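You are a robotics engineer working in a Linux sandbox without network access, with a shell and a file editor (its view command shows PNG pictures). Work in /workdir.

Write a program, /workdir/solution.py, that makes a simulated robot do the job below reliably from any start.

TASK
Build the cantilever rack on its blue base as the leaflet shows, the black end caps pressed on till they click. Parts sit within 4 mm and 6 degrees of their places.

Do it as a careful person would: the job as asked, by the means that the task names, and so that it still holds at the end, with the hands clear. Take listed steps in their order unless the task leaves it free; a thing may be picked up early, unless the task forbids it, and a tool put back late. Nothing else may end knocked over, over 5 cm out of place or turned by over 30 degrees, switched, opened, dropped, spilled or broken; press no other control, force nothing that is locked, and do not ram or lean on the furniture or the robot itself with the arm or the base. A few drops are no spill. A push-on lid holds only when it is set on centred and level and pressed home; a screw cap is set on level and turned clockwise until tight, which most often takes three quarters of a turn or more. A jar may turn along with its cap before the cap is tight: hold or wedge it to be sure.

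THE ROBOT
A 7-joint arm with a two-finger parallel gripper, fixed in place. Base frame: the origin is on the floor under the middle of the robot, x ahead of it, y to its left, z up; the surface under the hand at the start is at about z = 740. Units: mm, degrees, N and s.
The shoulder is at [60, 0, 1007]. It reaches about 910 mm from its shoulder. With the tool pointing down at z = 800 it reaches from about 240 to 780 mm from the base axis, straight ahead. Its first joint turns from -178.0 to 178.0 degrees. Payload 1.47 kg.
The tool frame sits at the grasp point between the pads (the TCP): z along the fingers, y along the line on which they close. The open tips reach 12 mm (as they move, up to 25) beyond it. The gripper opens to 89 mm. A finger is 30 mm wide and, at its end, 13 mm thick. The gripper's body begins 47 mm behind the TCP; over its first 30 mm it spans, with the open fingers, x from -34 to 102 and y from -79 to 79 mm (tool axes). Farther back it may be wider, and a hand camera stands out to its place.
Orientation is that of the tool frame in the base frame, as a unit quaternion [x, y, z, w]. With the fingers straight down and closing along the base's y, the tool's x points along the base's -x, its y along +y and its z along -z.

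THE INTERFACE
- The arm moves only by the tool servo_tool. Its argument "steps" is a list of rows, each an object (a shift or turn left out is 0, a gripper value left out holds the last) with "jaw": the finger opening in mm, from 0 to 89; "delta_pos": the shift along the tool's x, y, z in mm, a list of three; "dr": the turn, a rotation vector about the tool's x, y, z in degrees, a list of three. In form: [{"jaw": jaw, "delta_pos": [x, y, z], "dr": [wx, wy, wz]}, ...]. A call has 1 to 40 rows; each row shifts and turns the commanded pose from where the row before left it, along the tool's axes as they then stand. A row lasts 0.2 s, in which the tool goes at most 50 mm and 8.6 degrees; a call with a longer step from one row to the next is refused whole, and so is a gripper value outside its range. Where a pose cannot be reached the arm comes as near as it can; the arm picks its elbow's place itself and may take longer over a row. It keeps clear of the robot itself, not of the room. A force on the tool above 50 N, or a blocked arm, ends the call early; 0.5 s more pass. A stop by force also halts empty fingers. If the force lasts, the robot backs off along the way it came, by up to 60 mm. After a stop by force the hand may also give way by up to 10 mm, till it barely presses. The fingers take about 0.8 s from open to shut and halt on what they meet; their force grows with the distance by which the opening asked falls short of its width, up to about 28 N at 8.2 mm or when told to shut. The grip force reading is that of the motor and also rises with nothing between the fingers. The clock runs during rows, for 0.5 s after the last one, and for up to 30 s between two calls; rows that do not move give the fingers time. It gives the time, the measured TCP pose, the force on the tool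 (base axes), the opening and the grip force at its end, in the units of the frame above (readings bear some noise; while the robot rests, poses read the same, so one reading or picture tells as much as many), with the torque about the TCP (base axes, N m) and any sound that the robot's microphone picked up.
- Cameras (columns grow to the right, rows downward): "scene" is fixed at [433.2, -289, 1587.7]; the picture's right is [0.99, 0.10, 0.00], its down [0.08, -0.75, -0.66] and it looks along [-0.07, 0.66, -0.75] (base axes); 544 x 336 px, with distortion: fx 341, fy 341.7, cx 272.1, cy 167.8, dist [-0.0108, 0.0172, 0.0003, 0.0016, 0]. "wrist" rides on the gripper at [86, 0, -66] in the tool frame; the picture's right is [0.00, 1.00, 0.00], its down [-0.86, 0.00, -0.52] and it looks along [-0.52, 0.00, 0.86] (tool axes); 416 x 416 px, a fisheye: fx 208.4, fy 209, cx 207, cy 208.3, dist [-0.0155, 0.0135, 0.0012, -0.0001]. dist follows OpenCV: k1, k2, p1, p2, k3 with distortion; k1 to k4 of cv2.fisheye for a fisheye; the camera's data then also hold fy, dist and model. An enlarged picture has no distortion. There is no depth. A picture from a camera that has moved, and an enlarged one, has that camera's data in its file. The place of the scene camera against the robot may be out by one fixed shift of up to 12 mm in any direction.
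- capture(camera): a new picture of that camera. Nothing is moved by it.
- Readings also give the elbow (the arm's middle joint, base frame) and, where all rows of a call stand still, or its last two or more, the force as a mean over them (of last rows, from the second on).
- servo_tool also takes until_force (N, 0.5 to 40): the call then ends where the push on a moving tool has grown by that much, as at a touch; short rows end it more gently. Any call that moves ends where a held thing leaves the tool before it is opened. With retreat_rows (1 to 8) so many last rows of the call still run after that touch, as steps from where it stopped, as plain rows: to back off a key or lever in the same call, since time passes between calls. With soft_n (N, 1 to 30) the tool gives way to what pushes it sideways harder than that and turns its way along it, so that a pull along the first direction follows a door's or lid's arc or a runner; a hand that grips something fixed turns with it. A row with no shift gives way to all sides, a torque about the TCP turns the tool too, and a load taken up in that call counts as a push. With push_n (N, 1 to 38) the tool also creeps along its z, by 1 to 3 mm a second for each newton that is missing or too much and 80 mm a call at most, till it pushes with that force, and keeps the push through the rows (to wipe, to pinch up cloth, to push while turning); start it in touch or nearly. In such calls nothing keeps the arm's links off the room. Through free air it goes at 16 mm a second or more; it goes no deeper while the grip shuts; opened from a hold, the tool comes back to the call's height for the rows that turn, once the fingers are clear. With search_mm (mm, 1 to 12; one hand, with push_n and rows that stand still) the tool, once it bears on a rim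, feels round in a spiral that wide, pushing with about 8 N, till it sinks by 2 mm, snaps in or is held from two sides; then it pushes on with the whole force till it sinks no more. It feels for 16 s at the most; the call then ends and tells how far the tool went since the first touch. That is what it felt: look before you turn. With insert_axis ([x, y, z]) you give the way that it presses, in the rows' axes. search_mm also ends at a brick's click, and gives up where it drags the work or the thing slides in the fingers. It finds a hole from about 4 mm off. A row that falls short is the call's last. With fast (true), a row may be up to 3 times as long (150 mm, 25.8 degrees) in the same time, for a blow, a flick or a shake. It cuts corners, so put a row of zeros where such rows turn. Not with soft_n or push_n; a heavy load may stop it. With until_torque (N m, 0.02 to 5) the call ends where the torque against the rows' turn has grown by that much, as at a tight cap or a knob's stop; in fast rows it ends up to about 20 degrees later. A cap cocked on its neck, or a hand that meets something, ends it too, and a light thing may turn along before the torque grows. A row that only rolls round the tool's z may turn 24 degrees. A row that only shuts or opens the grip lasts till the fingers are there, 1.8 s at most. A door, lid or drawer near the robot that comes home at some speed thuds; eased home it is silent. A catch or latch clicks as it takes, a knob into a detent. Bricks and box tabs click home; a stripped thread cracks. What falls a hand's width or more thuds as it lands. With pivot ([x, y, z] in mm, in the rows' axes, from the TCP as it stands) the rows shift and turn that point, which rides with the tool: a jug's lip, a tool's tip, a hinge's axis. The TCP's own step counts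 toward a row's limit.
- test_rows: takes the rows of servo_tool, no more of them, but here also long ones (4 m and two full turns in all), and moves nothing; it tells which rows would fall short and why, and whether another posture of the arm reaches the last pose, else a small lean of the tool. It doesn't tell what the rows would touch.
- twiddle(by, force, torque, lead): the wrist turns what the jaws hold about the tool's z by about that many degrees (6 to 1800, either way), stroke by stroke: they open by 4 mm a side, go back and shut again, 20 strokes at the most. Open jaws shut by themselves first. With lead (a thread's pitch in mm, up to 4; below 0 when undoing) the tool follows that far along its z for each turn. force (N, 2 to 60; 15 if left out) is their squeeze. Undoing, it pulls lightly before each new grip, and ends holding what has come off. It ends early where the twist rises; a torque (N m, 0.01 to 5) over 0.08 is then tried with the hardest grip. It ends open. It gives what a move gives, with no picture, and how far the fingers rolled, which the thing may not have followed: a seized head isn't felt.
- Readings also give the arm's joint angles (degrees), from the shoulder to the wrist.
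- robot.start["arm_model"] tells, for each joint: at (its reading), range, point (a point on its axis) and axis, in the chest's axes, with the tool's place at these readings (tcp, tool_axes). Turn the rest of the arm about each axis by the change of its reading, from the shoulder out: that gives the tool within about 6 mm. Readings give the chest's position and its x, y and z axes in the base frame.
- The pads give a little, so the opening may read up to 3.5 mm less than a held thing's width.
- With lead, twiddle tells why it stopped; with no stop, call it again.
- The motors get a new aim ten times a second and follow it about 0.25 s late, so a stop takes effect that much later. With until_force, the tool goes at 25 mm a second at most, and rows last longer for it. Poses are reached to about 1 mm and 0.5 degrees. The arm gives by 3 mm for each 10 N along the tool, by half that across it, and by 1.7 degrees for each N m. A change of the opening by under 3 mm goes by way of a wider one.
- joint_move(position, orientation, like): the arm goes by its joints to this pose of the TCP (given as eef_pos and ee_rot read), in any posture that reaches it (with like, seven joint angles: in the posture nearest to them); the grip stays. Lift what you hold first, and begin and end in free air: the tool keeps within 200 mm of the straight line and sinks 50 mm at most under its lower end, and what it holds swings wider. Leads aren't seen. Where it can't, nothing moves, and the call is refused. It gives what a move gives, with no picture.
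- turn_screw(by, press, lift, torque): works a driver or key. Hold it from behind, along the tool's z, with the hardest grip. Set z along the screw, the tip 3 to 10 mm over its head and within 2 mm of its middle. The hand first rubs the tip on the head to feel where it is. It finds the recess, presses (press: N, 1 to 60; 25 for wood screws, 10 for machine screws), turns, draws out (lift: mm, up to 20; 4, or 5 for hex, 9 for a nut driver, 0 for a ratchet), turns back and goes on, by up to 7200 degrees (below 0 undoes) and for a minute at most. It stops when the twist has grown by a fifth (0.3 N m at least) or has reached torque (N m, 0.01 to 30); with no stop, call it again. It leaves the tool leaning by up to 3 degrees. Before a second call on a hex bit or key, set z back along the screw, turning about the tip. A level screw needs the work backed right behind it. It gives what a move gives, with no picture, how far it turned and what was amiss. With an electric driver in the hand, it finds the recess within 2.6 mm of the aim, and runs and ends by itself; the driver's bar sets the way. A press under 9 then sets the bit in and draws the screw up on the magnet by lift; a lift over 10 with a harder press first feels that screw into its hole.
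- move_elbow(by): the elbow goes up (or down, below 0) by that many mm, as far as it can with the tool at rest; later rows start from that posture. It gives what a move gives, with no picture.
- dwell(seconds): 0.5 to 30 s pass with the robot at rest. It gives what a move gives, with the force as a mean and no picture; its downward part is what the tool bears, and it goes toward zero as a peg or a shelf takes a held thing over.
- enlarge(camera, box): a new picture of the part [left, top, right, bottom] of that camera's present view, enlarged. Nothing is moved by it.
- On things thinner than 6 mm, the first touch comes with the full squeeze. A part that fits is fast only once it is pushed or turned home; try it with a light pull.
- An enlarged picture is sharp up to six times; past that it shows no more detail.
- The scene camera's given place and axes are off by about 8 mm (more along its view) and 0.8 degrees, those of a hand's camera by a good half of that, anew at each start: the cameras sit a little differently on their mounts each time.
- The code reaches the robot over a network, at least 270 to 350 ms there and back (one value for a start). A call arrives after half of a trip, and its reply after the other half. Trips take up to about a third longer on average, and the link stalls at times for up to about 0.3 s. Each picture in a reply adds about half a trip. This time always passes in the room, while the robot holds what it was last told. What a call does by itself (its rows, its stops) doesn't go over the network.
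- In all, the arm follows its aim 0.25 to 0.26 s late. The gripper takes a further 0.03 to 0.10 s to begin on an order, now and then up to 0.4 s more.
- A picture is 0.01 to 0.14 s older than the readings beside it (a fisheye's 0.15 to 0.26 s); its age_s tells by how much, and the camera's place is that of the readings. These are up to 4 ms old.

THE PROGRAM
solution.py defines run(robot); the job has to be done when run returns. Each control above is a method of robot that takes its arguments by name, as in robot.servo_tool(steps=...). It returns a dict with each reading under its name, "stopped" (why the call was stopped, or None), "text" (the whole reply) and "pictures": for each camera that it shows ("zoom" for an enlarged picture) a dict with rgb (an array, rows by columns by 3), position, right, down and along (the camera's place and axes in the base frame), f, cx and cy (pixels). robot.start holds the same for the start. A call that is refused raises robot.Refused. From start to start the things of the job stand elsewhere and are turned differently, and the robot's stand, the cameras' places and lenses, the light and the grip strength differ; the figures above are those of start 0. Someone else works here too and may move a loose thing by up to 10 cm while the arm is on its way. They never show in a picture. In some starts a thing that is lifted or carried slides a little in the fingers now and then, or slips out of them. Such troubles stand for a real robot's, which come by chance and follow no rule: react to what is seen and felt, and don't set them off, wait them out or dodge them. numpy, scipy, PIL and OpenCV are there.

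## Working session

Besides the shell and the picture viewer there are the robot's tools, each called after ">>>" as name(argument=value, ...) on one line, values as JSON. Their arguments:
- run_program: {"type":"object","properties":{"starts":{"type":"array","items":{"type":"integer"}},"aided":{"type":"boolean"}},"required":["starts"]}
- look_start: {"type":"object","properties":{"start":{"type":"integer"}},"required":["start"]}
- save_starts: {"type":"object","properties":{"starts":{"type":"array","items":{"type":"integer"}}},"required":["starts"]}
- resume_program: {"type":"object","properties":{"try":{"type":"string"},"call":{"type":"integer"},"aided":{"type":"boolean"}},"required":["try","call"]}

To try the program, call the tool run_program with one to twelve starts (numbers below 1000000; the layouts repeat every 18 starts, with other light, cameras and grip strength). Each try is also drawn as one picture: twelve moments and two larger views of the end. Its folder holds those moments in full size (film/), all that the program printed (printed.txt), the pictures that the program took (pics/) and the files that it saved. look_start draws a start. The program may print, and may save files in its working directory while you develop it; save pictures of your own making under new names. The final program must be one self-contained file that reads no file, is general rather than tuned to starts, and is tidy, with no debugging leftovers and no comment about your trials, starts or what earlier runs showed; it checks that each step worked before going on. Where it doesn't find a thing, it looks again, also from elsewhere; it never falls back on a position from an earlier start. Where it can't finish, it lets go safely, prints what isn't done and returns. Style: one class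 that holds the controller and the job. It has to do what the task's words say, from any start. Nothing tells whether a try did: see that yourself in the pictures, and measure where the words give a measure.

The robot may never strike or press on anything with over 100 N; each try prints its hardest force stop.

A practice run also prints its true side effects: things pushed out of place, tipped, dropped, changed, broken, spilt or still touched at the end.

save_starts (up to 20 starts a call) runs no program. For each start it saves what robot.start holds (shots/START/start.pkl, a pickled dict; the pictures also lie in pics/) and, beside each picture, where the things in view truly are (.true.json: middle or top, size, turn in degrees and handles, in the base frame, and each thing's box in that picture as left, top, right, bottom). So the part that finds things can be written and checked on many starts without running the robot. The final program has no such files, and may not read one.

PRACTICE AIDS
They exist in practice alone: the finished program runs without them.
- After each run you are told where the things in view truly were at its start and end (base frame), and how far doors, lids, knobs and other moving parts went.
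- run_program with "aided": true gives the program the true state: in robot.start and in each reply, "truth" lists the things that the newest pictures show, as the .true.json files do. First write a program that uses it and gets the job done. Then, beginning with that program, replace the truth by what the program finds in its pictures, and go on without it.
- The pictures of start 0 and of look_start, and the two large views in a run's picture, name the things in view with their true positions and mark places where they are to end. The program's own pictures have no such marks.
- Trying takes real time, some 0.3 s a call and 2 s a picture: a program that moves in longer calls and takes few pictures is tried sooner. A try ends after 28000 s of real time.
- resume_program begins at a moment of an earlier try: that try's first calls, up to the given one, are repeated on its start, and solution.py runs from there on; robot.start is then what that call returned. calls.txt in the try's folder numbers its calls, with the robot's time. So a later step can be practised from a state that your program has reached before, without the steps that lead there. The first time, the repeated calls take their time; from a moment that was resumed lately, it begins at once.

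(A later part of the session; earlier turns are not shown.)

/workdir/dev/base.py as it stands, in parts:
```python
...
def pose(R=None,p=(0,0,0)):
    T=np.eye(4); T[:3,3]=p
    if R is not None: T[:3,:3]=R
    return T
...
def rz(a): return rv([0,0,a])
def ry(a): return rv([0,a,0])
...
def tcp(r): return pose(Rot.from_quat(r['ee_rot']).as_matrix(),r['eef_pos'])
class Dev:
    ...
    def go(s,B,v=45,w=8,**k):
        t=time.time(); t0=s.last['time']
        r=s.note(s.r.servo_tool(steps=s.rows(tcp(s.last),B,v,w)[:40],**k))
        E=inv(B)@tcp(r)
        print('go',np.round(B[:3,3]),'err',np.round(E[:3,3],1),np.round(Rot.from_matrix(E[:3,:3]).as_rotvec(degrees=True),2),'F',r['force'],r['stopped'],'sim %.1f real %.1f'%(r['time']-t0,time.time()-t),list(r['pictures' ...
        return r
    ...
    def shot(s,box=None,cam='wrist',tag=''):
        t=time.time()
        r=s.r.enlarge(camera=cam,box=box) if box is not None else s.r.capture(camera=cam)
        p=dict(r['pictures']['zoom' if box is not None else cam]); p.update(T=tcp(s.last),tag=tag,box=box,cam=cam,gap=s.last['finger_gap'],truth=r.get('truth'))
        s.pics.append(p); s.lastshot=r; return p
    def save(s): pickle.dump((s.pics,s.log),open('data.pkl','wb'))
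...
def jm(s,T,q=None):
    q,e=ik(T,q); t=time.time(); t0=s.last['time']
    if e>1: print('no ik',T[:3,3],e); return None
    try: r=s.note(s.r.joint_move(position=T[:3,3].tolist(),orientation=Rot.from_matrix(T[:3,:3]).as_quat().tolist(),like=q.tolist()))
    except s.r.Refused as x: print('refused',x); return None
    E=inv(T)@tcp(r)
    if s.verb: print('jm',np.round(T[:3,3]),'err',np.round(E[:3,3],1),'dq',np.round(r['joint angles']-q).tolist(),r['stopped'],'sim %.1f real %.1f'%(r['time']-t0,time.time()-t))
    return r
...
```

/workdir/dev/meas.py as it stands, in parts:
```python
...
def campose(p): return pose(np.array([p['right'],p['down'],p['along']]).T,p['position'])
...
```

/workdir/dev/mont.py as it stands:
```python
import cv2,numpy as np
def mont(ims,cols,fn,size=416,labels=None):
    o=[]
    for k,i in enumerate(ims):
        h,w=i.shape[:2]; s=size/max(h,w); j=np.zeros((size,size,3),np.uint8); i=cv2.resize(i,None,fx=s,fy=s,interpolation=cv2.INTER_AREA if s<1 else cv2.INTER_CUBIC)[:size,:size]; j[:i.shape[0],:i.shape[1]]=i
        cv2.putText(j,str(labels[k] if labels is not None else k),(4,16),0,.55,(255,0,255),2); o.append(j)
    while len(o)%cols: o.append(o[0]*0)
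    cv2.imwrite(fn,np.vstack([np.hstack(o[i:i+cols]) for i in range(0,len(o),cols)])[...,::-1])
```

View /tmp/a.png

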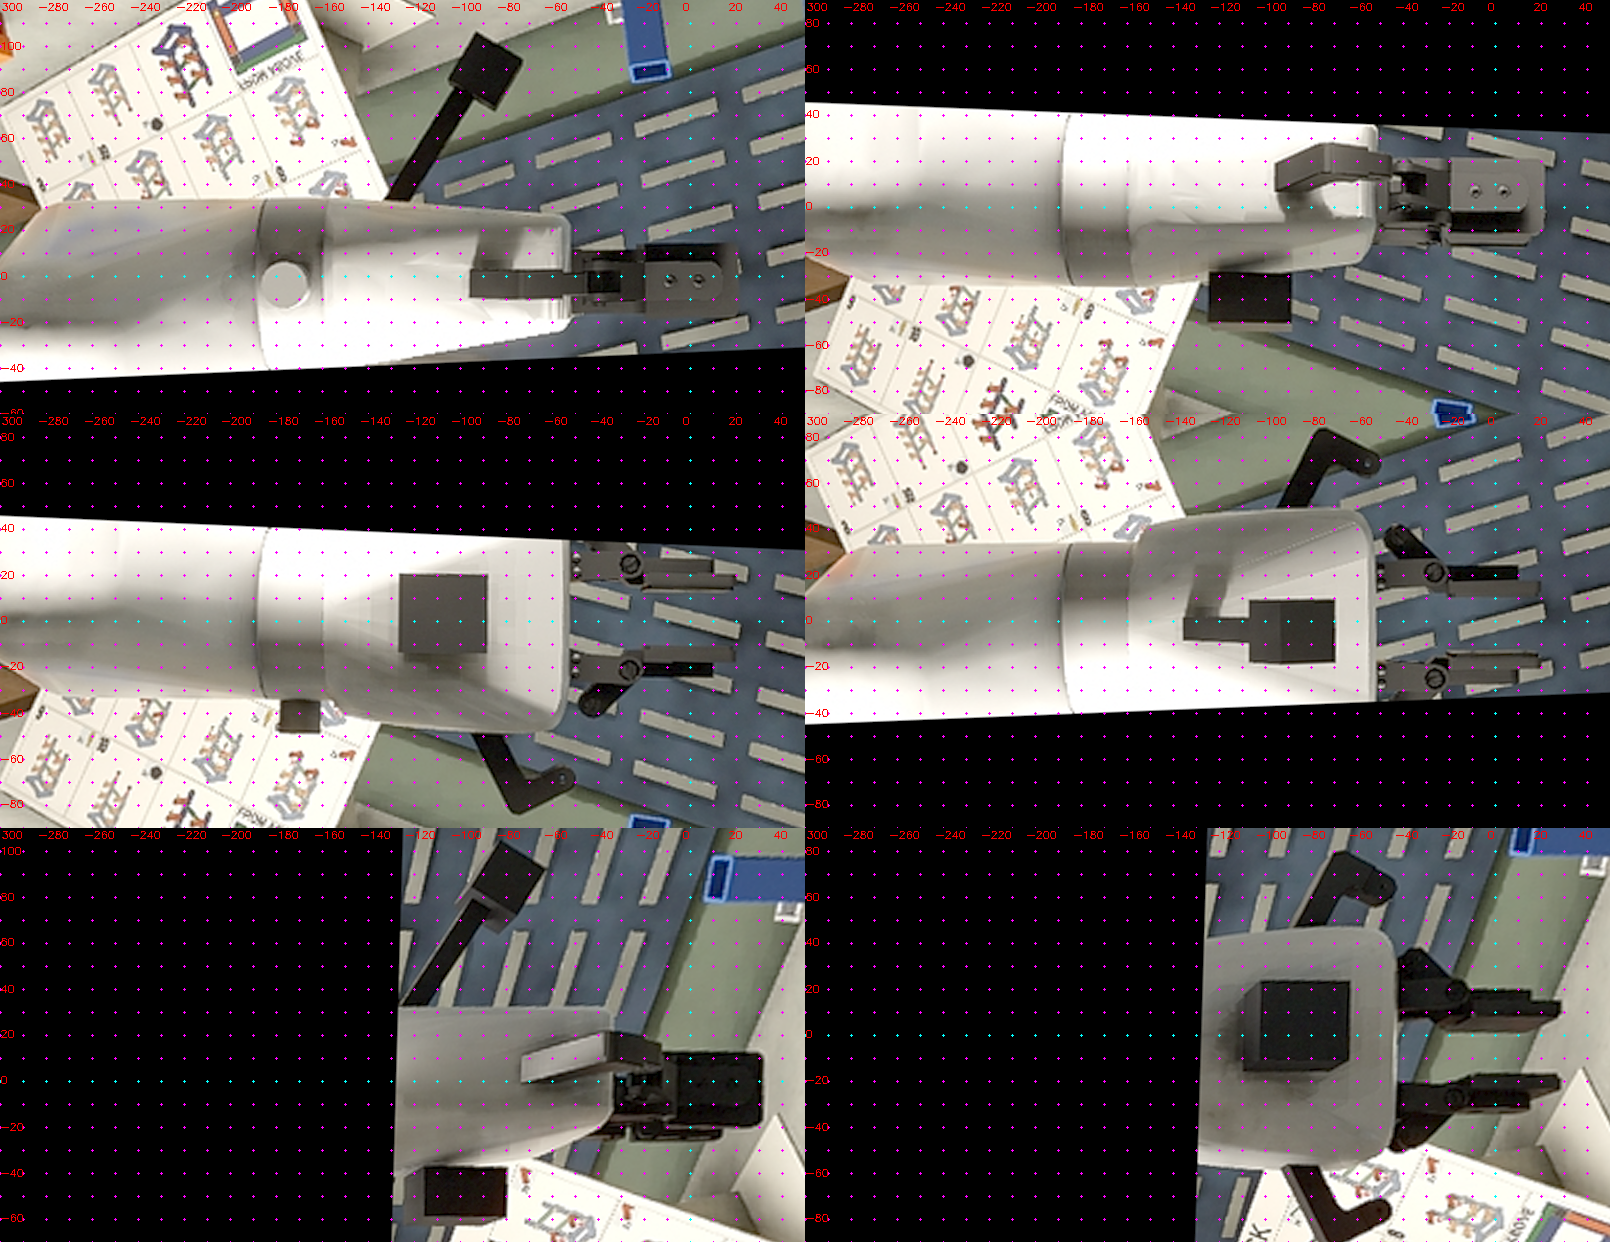

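```bash
cd /workdir
python3 -c "
import pickle,numpy as np,sys
sys.path.insert(0,'dev')
from mont import mont
P,L=pickle.load(open('runs/007_start20/data.pkl','rb'))
P=[p for p in P if p['cam']=='wrist']
P2,L=pickle.load(open('runs/007_start25/data.pkl','rb'))
P+=[p for p in P2 if p['cam']=='wrist'][3:6]
mont([p['rgb'] for p in P],4,'/tmp/a.png',400); print([p['f'] for p in P])
"
```

```text
[191.3, 213.2, 191.3, 213.2, 191.3, 213.2, 191.3, 213.2, 191.3, 213.2, 191.3, 213.2]
```

View /tmp/a.png

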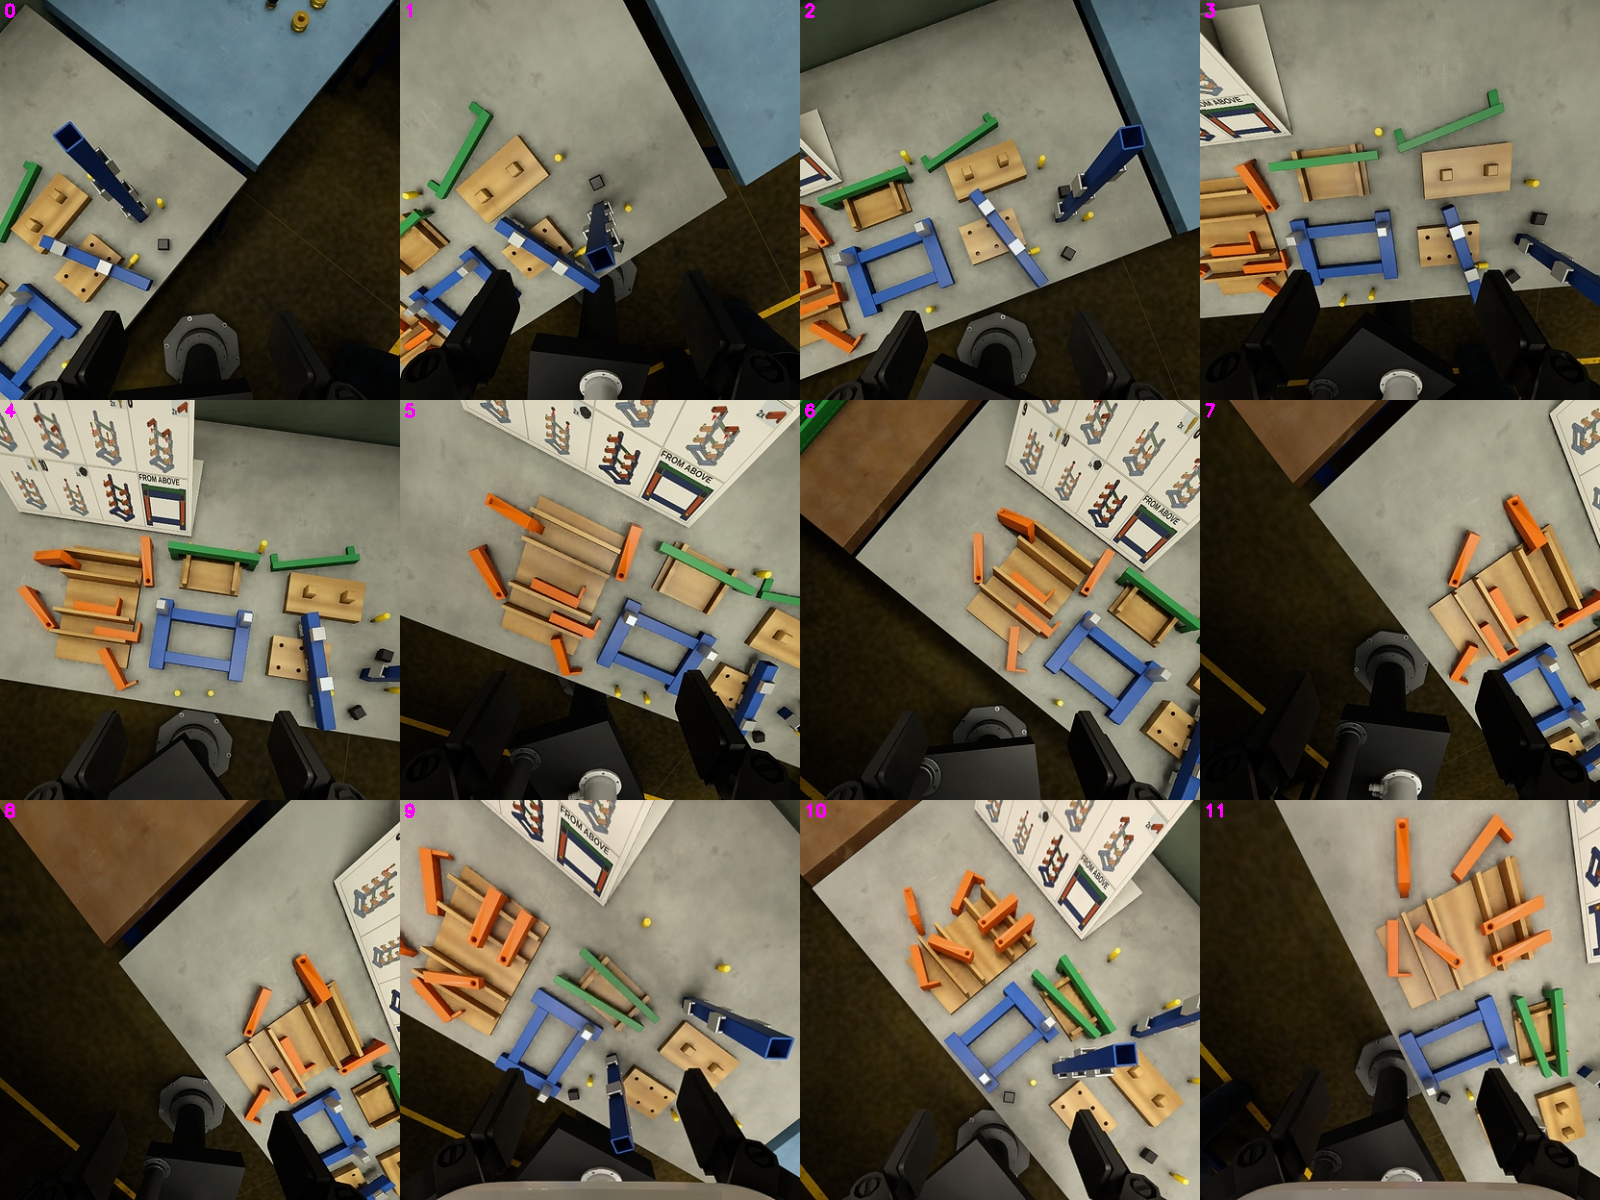

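```bash
cd /workdir; cat > /tmp/h.py <<'E'
import sys;sys.path.insert(0,'/workdir/dev')
from meas import *
ims=[];lab=[]
for s in range(18,27):
    P,L=pickle.load(open(f'runs/007_start{s}/data.pkl','rb')); P=[p for p in P if p['cam']=='wrist']
    px=[]
    for p in P[2:-2]:
        im=p['rgb'].astype(np.float32); hsv=cv2.cvtColor(p['rgb'],cv2.COLOR_RGB2HSV)
        t=im[(hsv[...,1]<60)&(hsv[...,2]>70)]; w=np.median(t,0)
        g=cv2.morphologyEx(im,cv2.MORPH_GRADIENT,np.ones((3,3))).max(2)/(im.max(2)+10)<.3
        px.append(np.c_[(im/w)[g],im[g]])
    print(s,w,end=' ')
    px=np.vstack(px); x=px[:,:3]; x=x[:,:]; mx=x.max(1); ok=mx>.3
    h=cv2.cvtColor(x[None].astype(np.float32),cv2.COLOR_RGB2HSV)[0]
    H=np.zeros((400,400,3)); N=np.zeros((400,400))
    hh=np.where(h[:,0]<80,h[:,0]*3.5,280+(h[:,0]-80)*120/280)
    i=np.clip(hh,0,399).astype(int)[ok]; j=np.clip(399-h[:,1]*399,0,399).astype(int)[ok]
    np.add.at(H,(j,i),px[ok,3:]); np.add.at(N,(j,i),1); H=cv2.blur(H,(3,3)); N=cv2.blur(N,(3,3))
    o=H/(N[...,None]+1e-6); o=o/(o.max(2,keepdims=True)+1)*np.clip(np.log1p(N*3)/3,0,1)[...,None]*255
    o=o.astype(np.uint8); o[::40,::2]=60; o[::2,:281:35]=60
    ims.append(o);lab.append(s)
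    if s in (19,22,26): ims.append(P[4]['rgb']); lab.append(s)
mont(ims,4,'/tmp/a.png',400,lab)
E
python3 /tmp/h.py
```

```text
18 [193. 190. 170.] 19 [142. 162. 169.] 20 [158. 156. 135.] 21 [216. 220. 204.] 22 [162. 164. 147.] 23 [164. 166. 152.] 24 [175. 174. 158.] 25 [187. 180. 159.] 26 [162. 159. 143.] 
```

View /tmp/a.png

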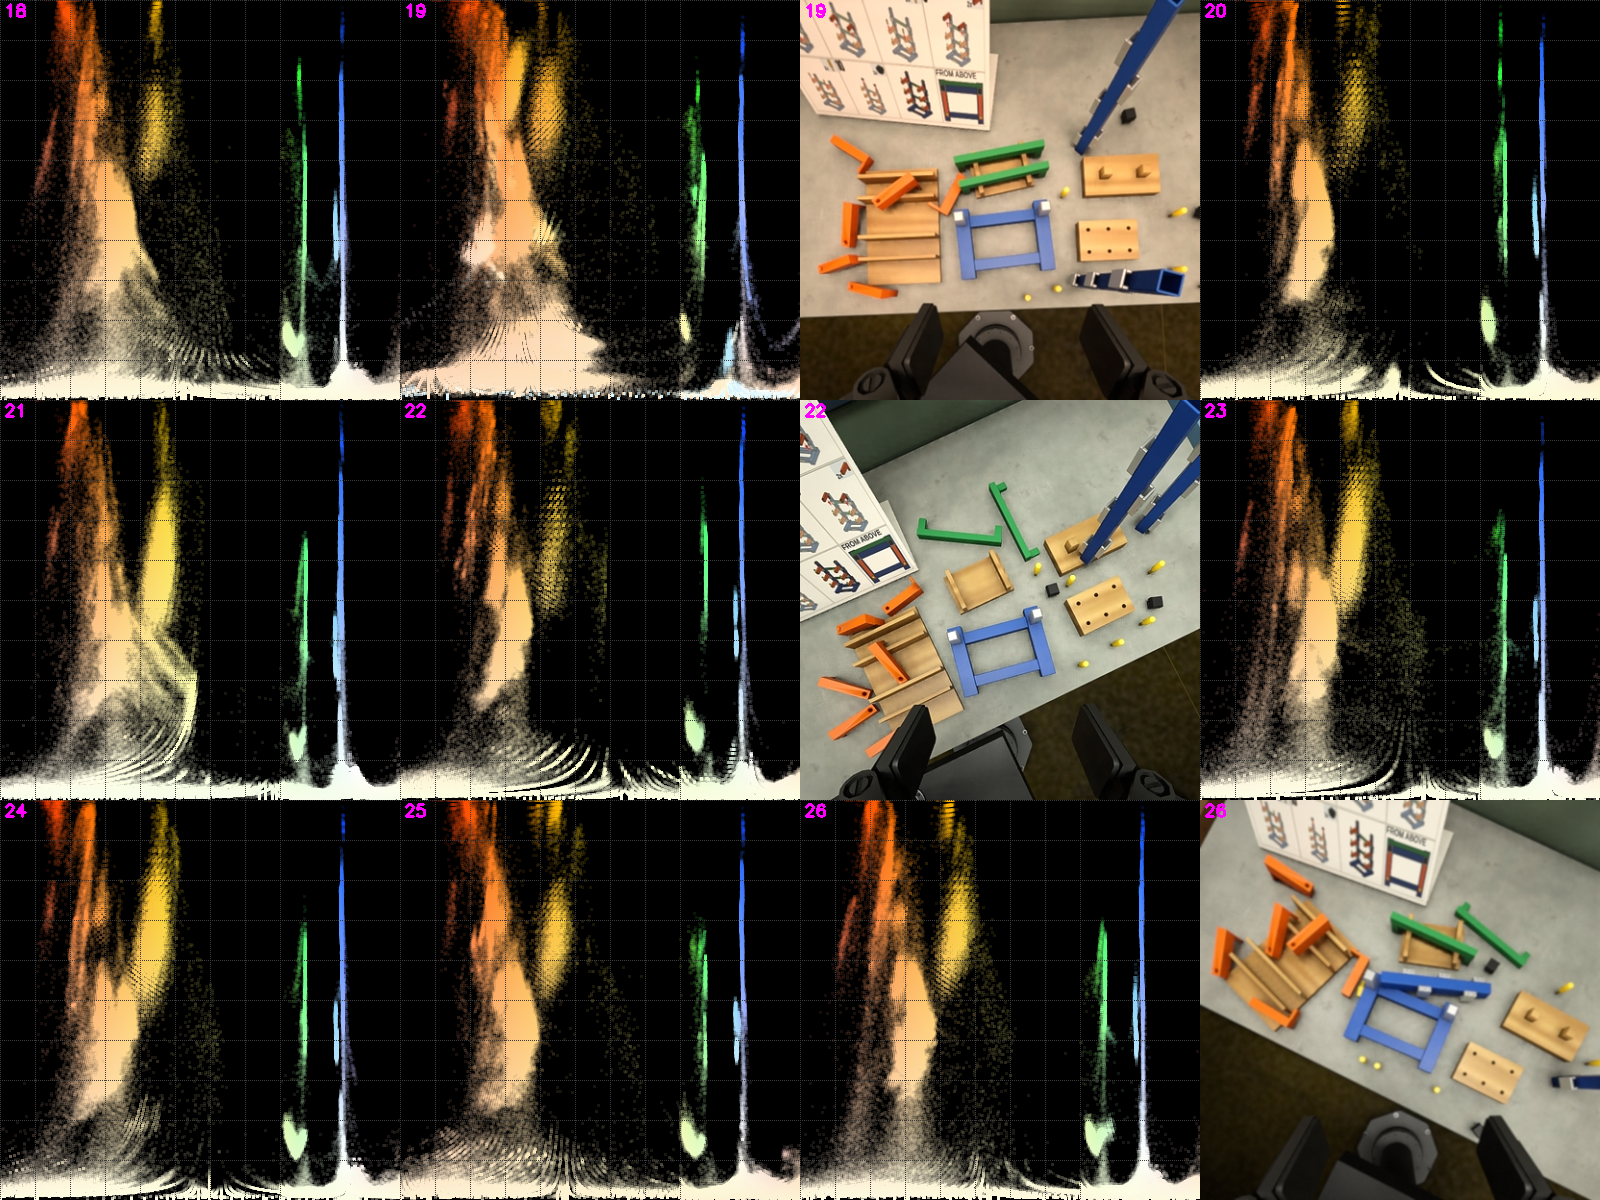

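```bash
cd /workdir; cat > /tmp/h.py <<'E'
import sys;sys.path.insert(0,'/workdir/dev')
from meas import *
for s in range(0,18,1):
    d=pickle.load(open(f'shots/{s}/start.pkl','rb')); p=d['pictures']['wrist']
    M=inv(tcp(d))@campose(p)
    print(s,p['rgb'].shape[:2],p.get('model'),p['f'],p['cx'],p['cy'],M[:3,3],M[:3,2],M[:3,0],end=' | ' if s%2==0 else '\n')
print(p.keys())
rows=[]
for s in range(18,27):
    P,L=pickle.load(open(f'runs/007_start{s}/data.pkl','rb'))
    for a,b in zip(L[:-1],L[1:]):
        dq=np.abs(np.array(b['joint angles'])-a['joint angles']); rows.append((dq.max(),dq.argmax(),np.linalg.norm(np.array(b['eef_pos'])-a['eef_pos']),b['time']-a['time']))
rows=np.array(sorted(rows)); print(rows[::5])
print(L[-1]['text'])
E
python3 /tmp/h.py; head -12 runs/007_start20/calls.txt | cut -c1-200
```

```text
0 (416, 416) fisheye 208.4 207.0 208.3 [ 86.8  -0.3 -66.3] [-0.52 -0.    0.86] [0. 1. 0.] | 1 (416, 416) fisheye 208.4 207.0 208.3 [ 85.9   0.4 -66.4] [-0.52  0.    0.86] [ 0.  1. -0.]
2 (416, 416) fisheye 208.4 207.0 208.3 [ 87.    0.6 -66.5] [-0.52 -0.    0.86] [-0.  1. -0.] | 3 (416, 416) fisheye 208.4 207.0 208.3 [ 86.3   0.3 -65.8] [-0.52  0.    0.86] [0. 1. 0.]
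4 (416, 416) fisheye 208.4 207.0 208.3 [ 87.1   0.5 -66.5] [-0.52 -0.    0.86] [0. 1. 0.] | 5 (416, 416) fisheye 208.4 207.0 208.3 [ 86.5    0.04 -66.4 ] [-0.52  0.    0.86] [ 0.  1. -0.]
6 (416, 416) fisheye 208.4 207.0 208.3 [ 86.7   0.4 -66.4] [-0.52 -0.    0.86] [0. 1. 0.] | 7 (416, 416) fisheye 208.4 207.0 208.3 [ 85.5  -0.3 -66.2] [-0.52  0.    0.86] [-0.  1. -0.]
8 (416, 416) fisheye 208.4 207.0 208.3 [ 86.2  -0.8 -66.4] [-0.52 -0.    0.86] [-0.  1. -0.] | 9 (416, 416) fisheye 208.4 207.0 208.3 [ 86.5   0.6 -66.7] [-0.52 -0.    0.86] [0. 1. 0.]
10 (416, 416) fisheye 208.4 207.0 208.3 [ 86.6   0.5 -66.3] [-0.52 -0.    0.86] [0. 1. 0.] | 11 (416, 416) fisheye 208.4 207.0 208.3 [ 86.3   0.6 -66.3] [-0.52  0.    0.86] [0. 1. 0.]
12 (416, 416) fisheye 208.4 207.0 208.3 [ 86.1  -0.5 -66.2] [-0.52 -0.    0.86] [-0.  1.  0.] | 13 (416, 416) fisheye 208.4 207.0 208.3 [ 86.   -0.1 -66.1] [-0.52 -0.    0.86] [0. 1. 0.]
14 (416, 416) fisheye 208.4 207.0 208.3 [ 87.3  -0.1 -66.4] [-0.52 -0.    0.86] [0. 1. 0.] | 15 (416, 416) fisheye 208.4 207.0 208.3 [ 86.3   0.6 -66.3] [-0.52  0.    0.86] [ 0.  1. -0.]
16 (416, 416) fisheye 208.4 207.0 208.3 [ 86.8  -0.2 -66.8] [-0.52  0.    0.86] [ 0.  1. -0.] | 17 (416, 416) fisheye 208.4 207.0 208.3 [ 85.9   0.5 -66. ] [-0.52 -0.    0.86] [-0.  1.  0.]
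dict_keys(['position', 'right', 'down', 'along', 'f', 'cx', 'cy', 'fy', 'dist', 'model', 'age_s', 'rgb'])
[[ 64.8    3.   262.53   2.9 ]
 [ 64.9    3.   263.22   2.9 ]
 [ 65.     3.   262.63   3.  ]
 [ 65.1    3.   262.8    3.2 ]
 [ 65.1    3.   262.52   2.8 ]
 [ 65.1    3.   263.02   2.7 ]
 [ 65.2    3.   262.69   2.8 ]
 [ 65.2    3.   263.11   3.5 ]
 [ 65.3    3.   262.43   2.8 ]
 [ 65.3    3.   263.74   2.9 ]
 [ 65.4    3.   262.72   3.4 ]
 [ 65.4    3.   263.32   3.5 ]
 [ 65.5    3.   263.15   3.  ]
 [ 65.7    3.   263.13   2.7 ]
 [121.7    6.   334.45   3.4 ]
 [145.2    6.   317.24   3.9 ]]
time: 29.1
eef_pos: [78.3, 333.2, 1067.7]
ee_rot: [0.697, 0.658, 0.207, -0.196]
force: [0.0, -0.1, 1.0]
moment: [0.03, -0.02, 0.0]
finger_gap: 88.8
gripper_force: 0.1
joint angles: [85.1, -56.4, 1.3, 155.8, 2.0, 47.5, -1.5]
elbow: [40.3, -214.4, 1212.5]
chest position: [-0.1, 0.1, 1007.1]
chest axes: [[1.0, 0.0, 0.0], [0.0, 1.0, 0.0], [0.0, 0.0, 1.0]]
1 1.3 s servo_tool
2 5.2 s joint_move
3 5.5 s enlarge
4 5.9 s enlarge
5 8.4 s joint_move
6 8.7 s enlarge
7 11.1 s joint_move
8 11.4 s enlarge
9 14.0 s joint_move
10 14.3 s enlarge
11 16.8 s joint_move
12 17.1 s enlarge
```

```bash
cd /workdir; cat >> dev/base.py <<'E'

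CAMP=np.array([86.4,0,-66.3]); CAMR=np.array([[0,1,0],[-0.8557,0,-0.5175],CAMA]).T
def viewpose(P,C,roll=0,ang=22):
    d=P-C; d=d/np.linalg.norm(d); out=np.array([C[0]-60,C[1],0]); out=rz(roll)@out/np.linalg.norm(out)
    x=out-d*(out@d); x/=np.linalg.norm(x); R=np.array([x,np.cross(d,x),d]).T@ry(ang)
    return pose(R,C-R@CAMP)
def zoombox(T,X,pad=6):
    Y=((X-T[:3,3])@T[:3,:3]-CAMP)@CAMR; r=np.hypot(Y[:,0],Y[:,1])+1e-9; u=Y[:,:2]/r[:,None]*np.arctan2(r,Y[:,2])[:,None]*208.4+[207,208.3]
    c=(u.max(0)+u.min(0))/2; h=min(max((u.max(0)-u.min(0)).max()/2+pad,30),130); c=np.clip(c,h,416-h)
    return [int(v) for v in np.r_[c-h,c+h]]
def look(s,X,C,roll=0,tag=''):
    X=np.atleast_2d(X); T=viewpose((X.max(0)+X.min(0))/2,C,roll)
    if s.jm(T) is None: return
    s.shot(zoombox(T,X),tag=tag); s.pics[-1]['keys']=list(s.lastshot); s.pics[-1]['q']=s.last['joint angles']
    if 'eef_pos' in s.lastshot: s.pics[-1]['T2']=tcp(s.lastshot)
Dev.look=look
E
cat > solution.py <<'E'
import sys,json,glob; sys.path.insert(0,'/workdir/dev')
from base import *
import os
def run(robot):
    d=Dev(robot); d.verb=False
    L=int(os.getcwd().split('start')[-1])%18
    th={}
    for f in sorted(glob.glob(f'/workdir/shots/{L}/pics/*.true.json')):
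        for t in json.load(open(f))['things']: th[(t['name'],tuple(t['centre']))]=t
    th=list(th.values()); X=np.array([t['centre'] for t in th],float); X[:,2]=760
    base=np.array([t['centre'] for t in th if 'base' in t['name']][0])
    S=np.array([60,0,0.])
    T=tcp(d.last); T[2,3]=1130; d.go(T)
    az=np.degrees(np.arctan2(T[1,3],T[0,3]-60)); m=X.mean(0); az1=np.degrees(np.arctan2(m[1],m[0]-60))
    for a in (az,az1):
        d.jm(viewpose(S+rz(a)@[560,0,740],S+rz(a)@[480,0,1400])); d.shot([57,28,357,288],tag='over')
    u=np.linalg.svd(X[:,:2]-m[:2])[2]; e=np.r_[u[0],0]; n=np.r_[u[1],0]; n*=np.sign(n@(m-S))
    a=(X-m)@e; b=(X-m)@n; lo,hi=a.min()-30,a.max()+30; K=5
    def cam(c):
        r=np.hypot(c[0]-60,c[1]); c=S+(c-S)*np.clip(r,400,760)/r; c[2]=1200; return c
    for side,order in((-1,range(K)),(1,range(K)[::-1])):
        for k in order:
            t=lo+(hi-lo)*(k+.5)/K; c=m+e*t+n*(b.max()+b.min())/2; h=max((b.max()-b.min())/2+60,230)
            pts=np.array([c+e*i*h*.9+n*j*h for i,j in((1,0),(-1,0),(0,1),(0,-1))])
            d.look(pts,cam(c+n*side*190-e*t*.15),tag='survey')
    ring=lambda c,r:np.array([c+np.array(v)*r for v in((1,0,0),(-1,0,0),(0,1,0),(0,-1,0),(0,0,.5),(0,0,-.3))])
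    azb=np.degrees(np.arctan2(base[1],base[0]-60))
    for roll,off in((90,[30,150,1170]),(-90,[30,-150,1170]),(0,[170,0,1150]),(150,[0,0,1300])):
        c=base*[1,1,0]+rz(azb)@off; d.look(ring(base,135),c,roll,tag='base')
    arms=np.array([t['centre'] for t in th if 'arm' in t['name']]).mean(0); pins=np.array([t['centre'] for t in th if 'pin' in t['name']]).mean(0)
    for nm,c in(('arms',arms),('pins',pins)):
        a=np.degrees(np.arctan2(c[1],c[0]-60))
        for off in([-120,120,0],[150,-80,0]): d.look(ring(c,150),cam(c+rz(a)@off)-[0,0,30],tag=nm)
    d.save(); print(d.pics[-1]['keys'][:30] if L==0 else '')
E
```

```text
(no output)
```

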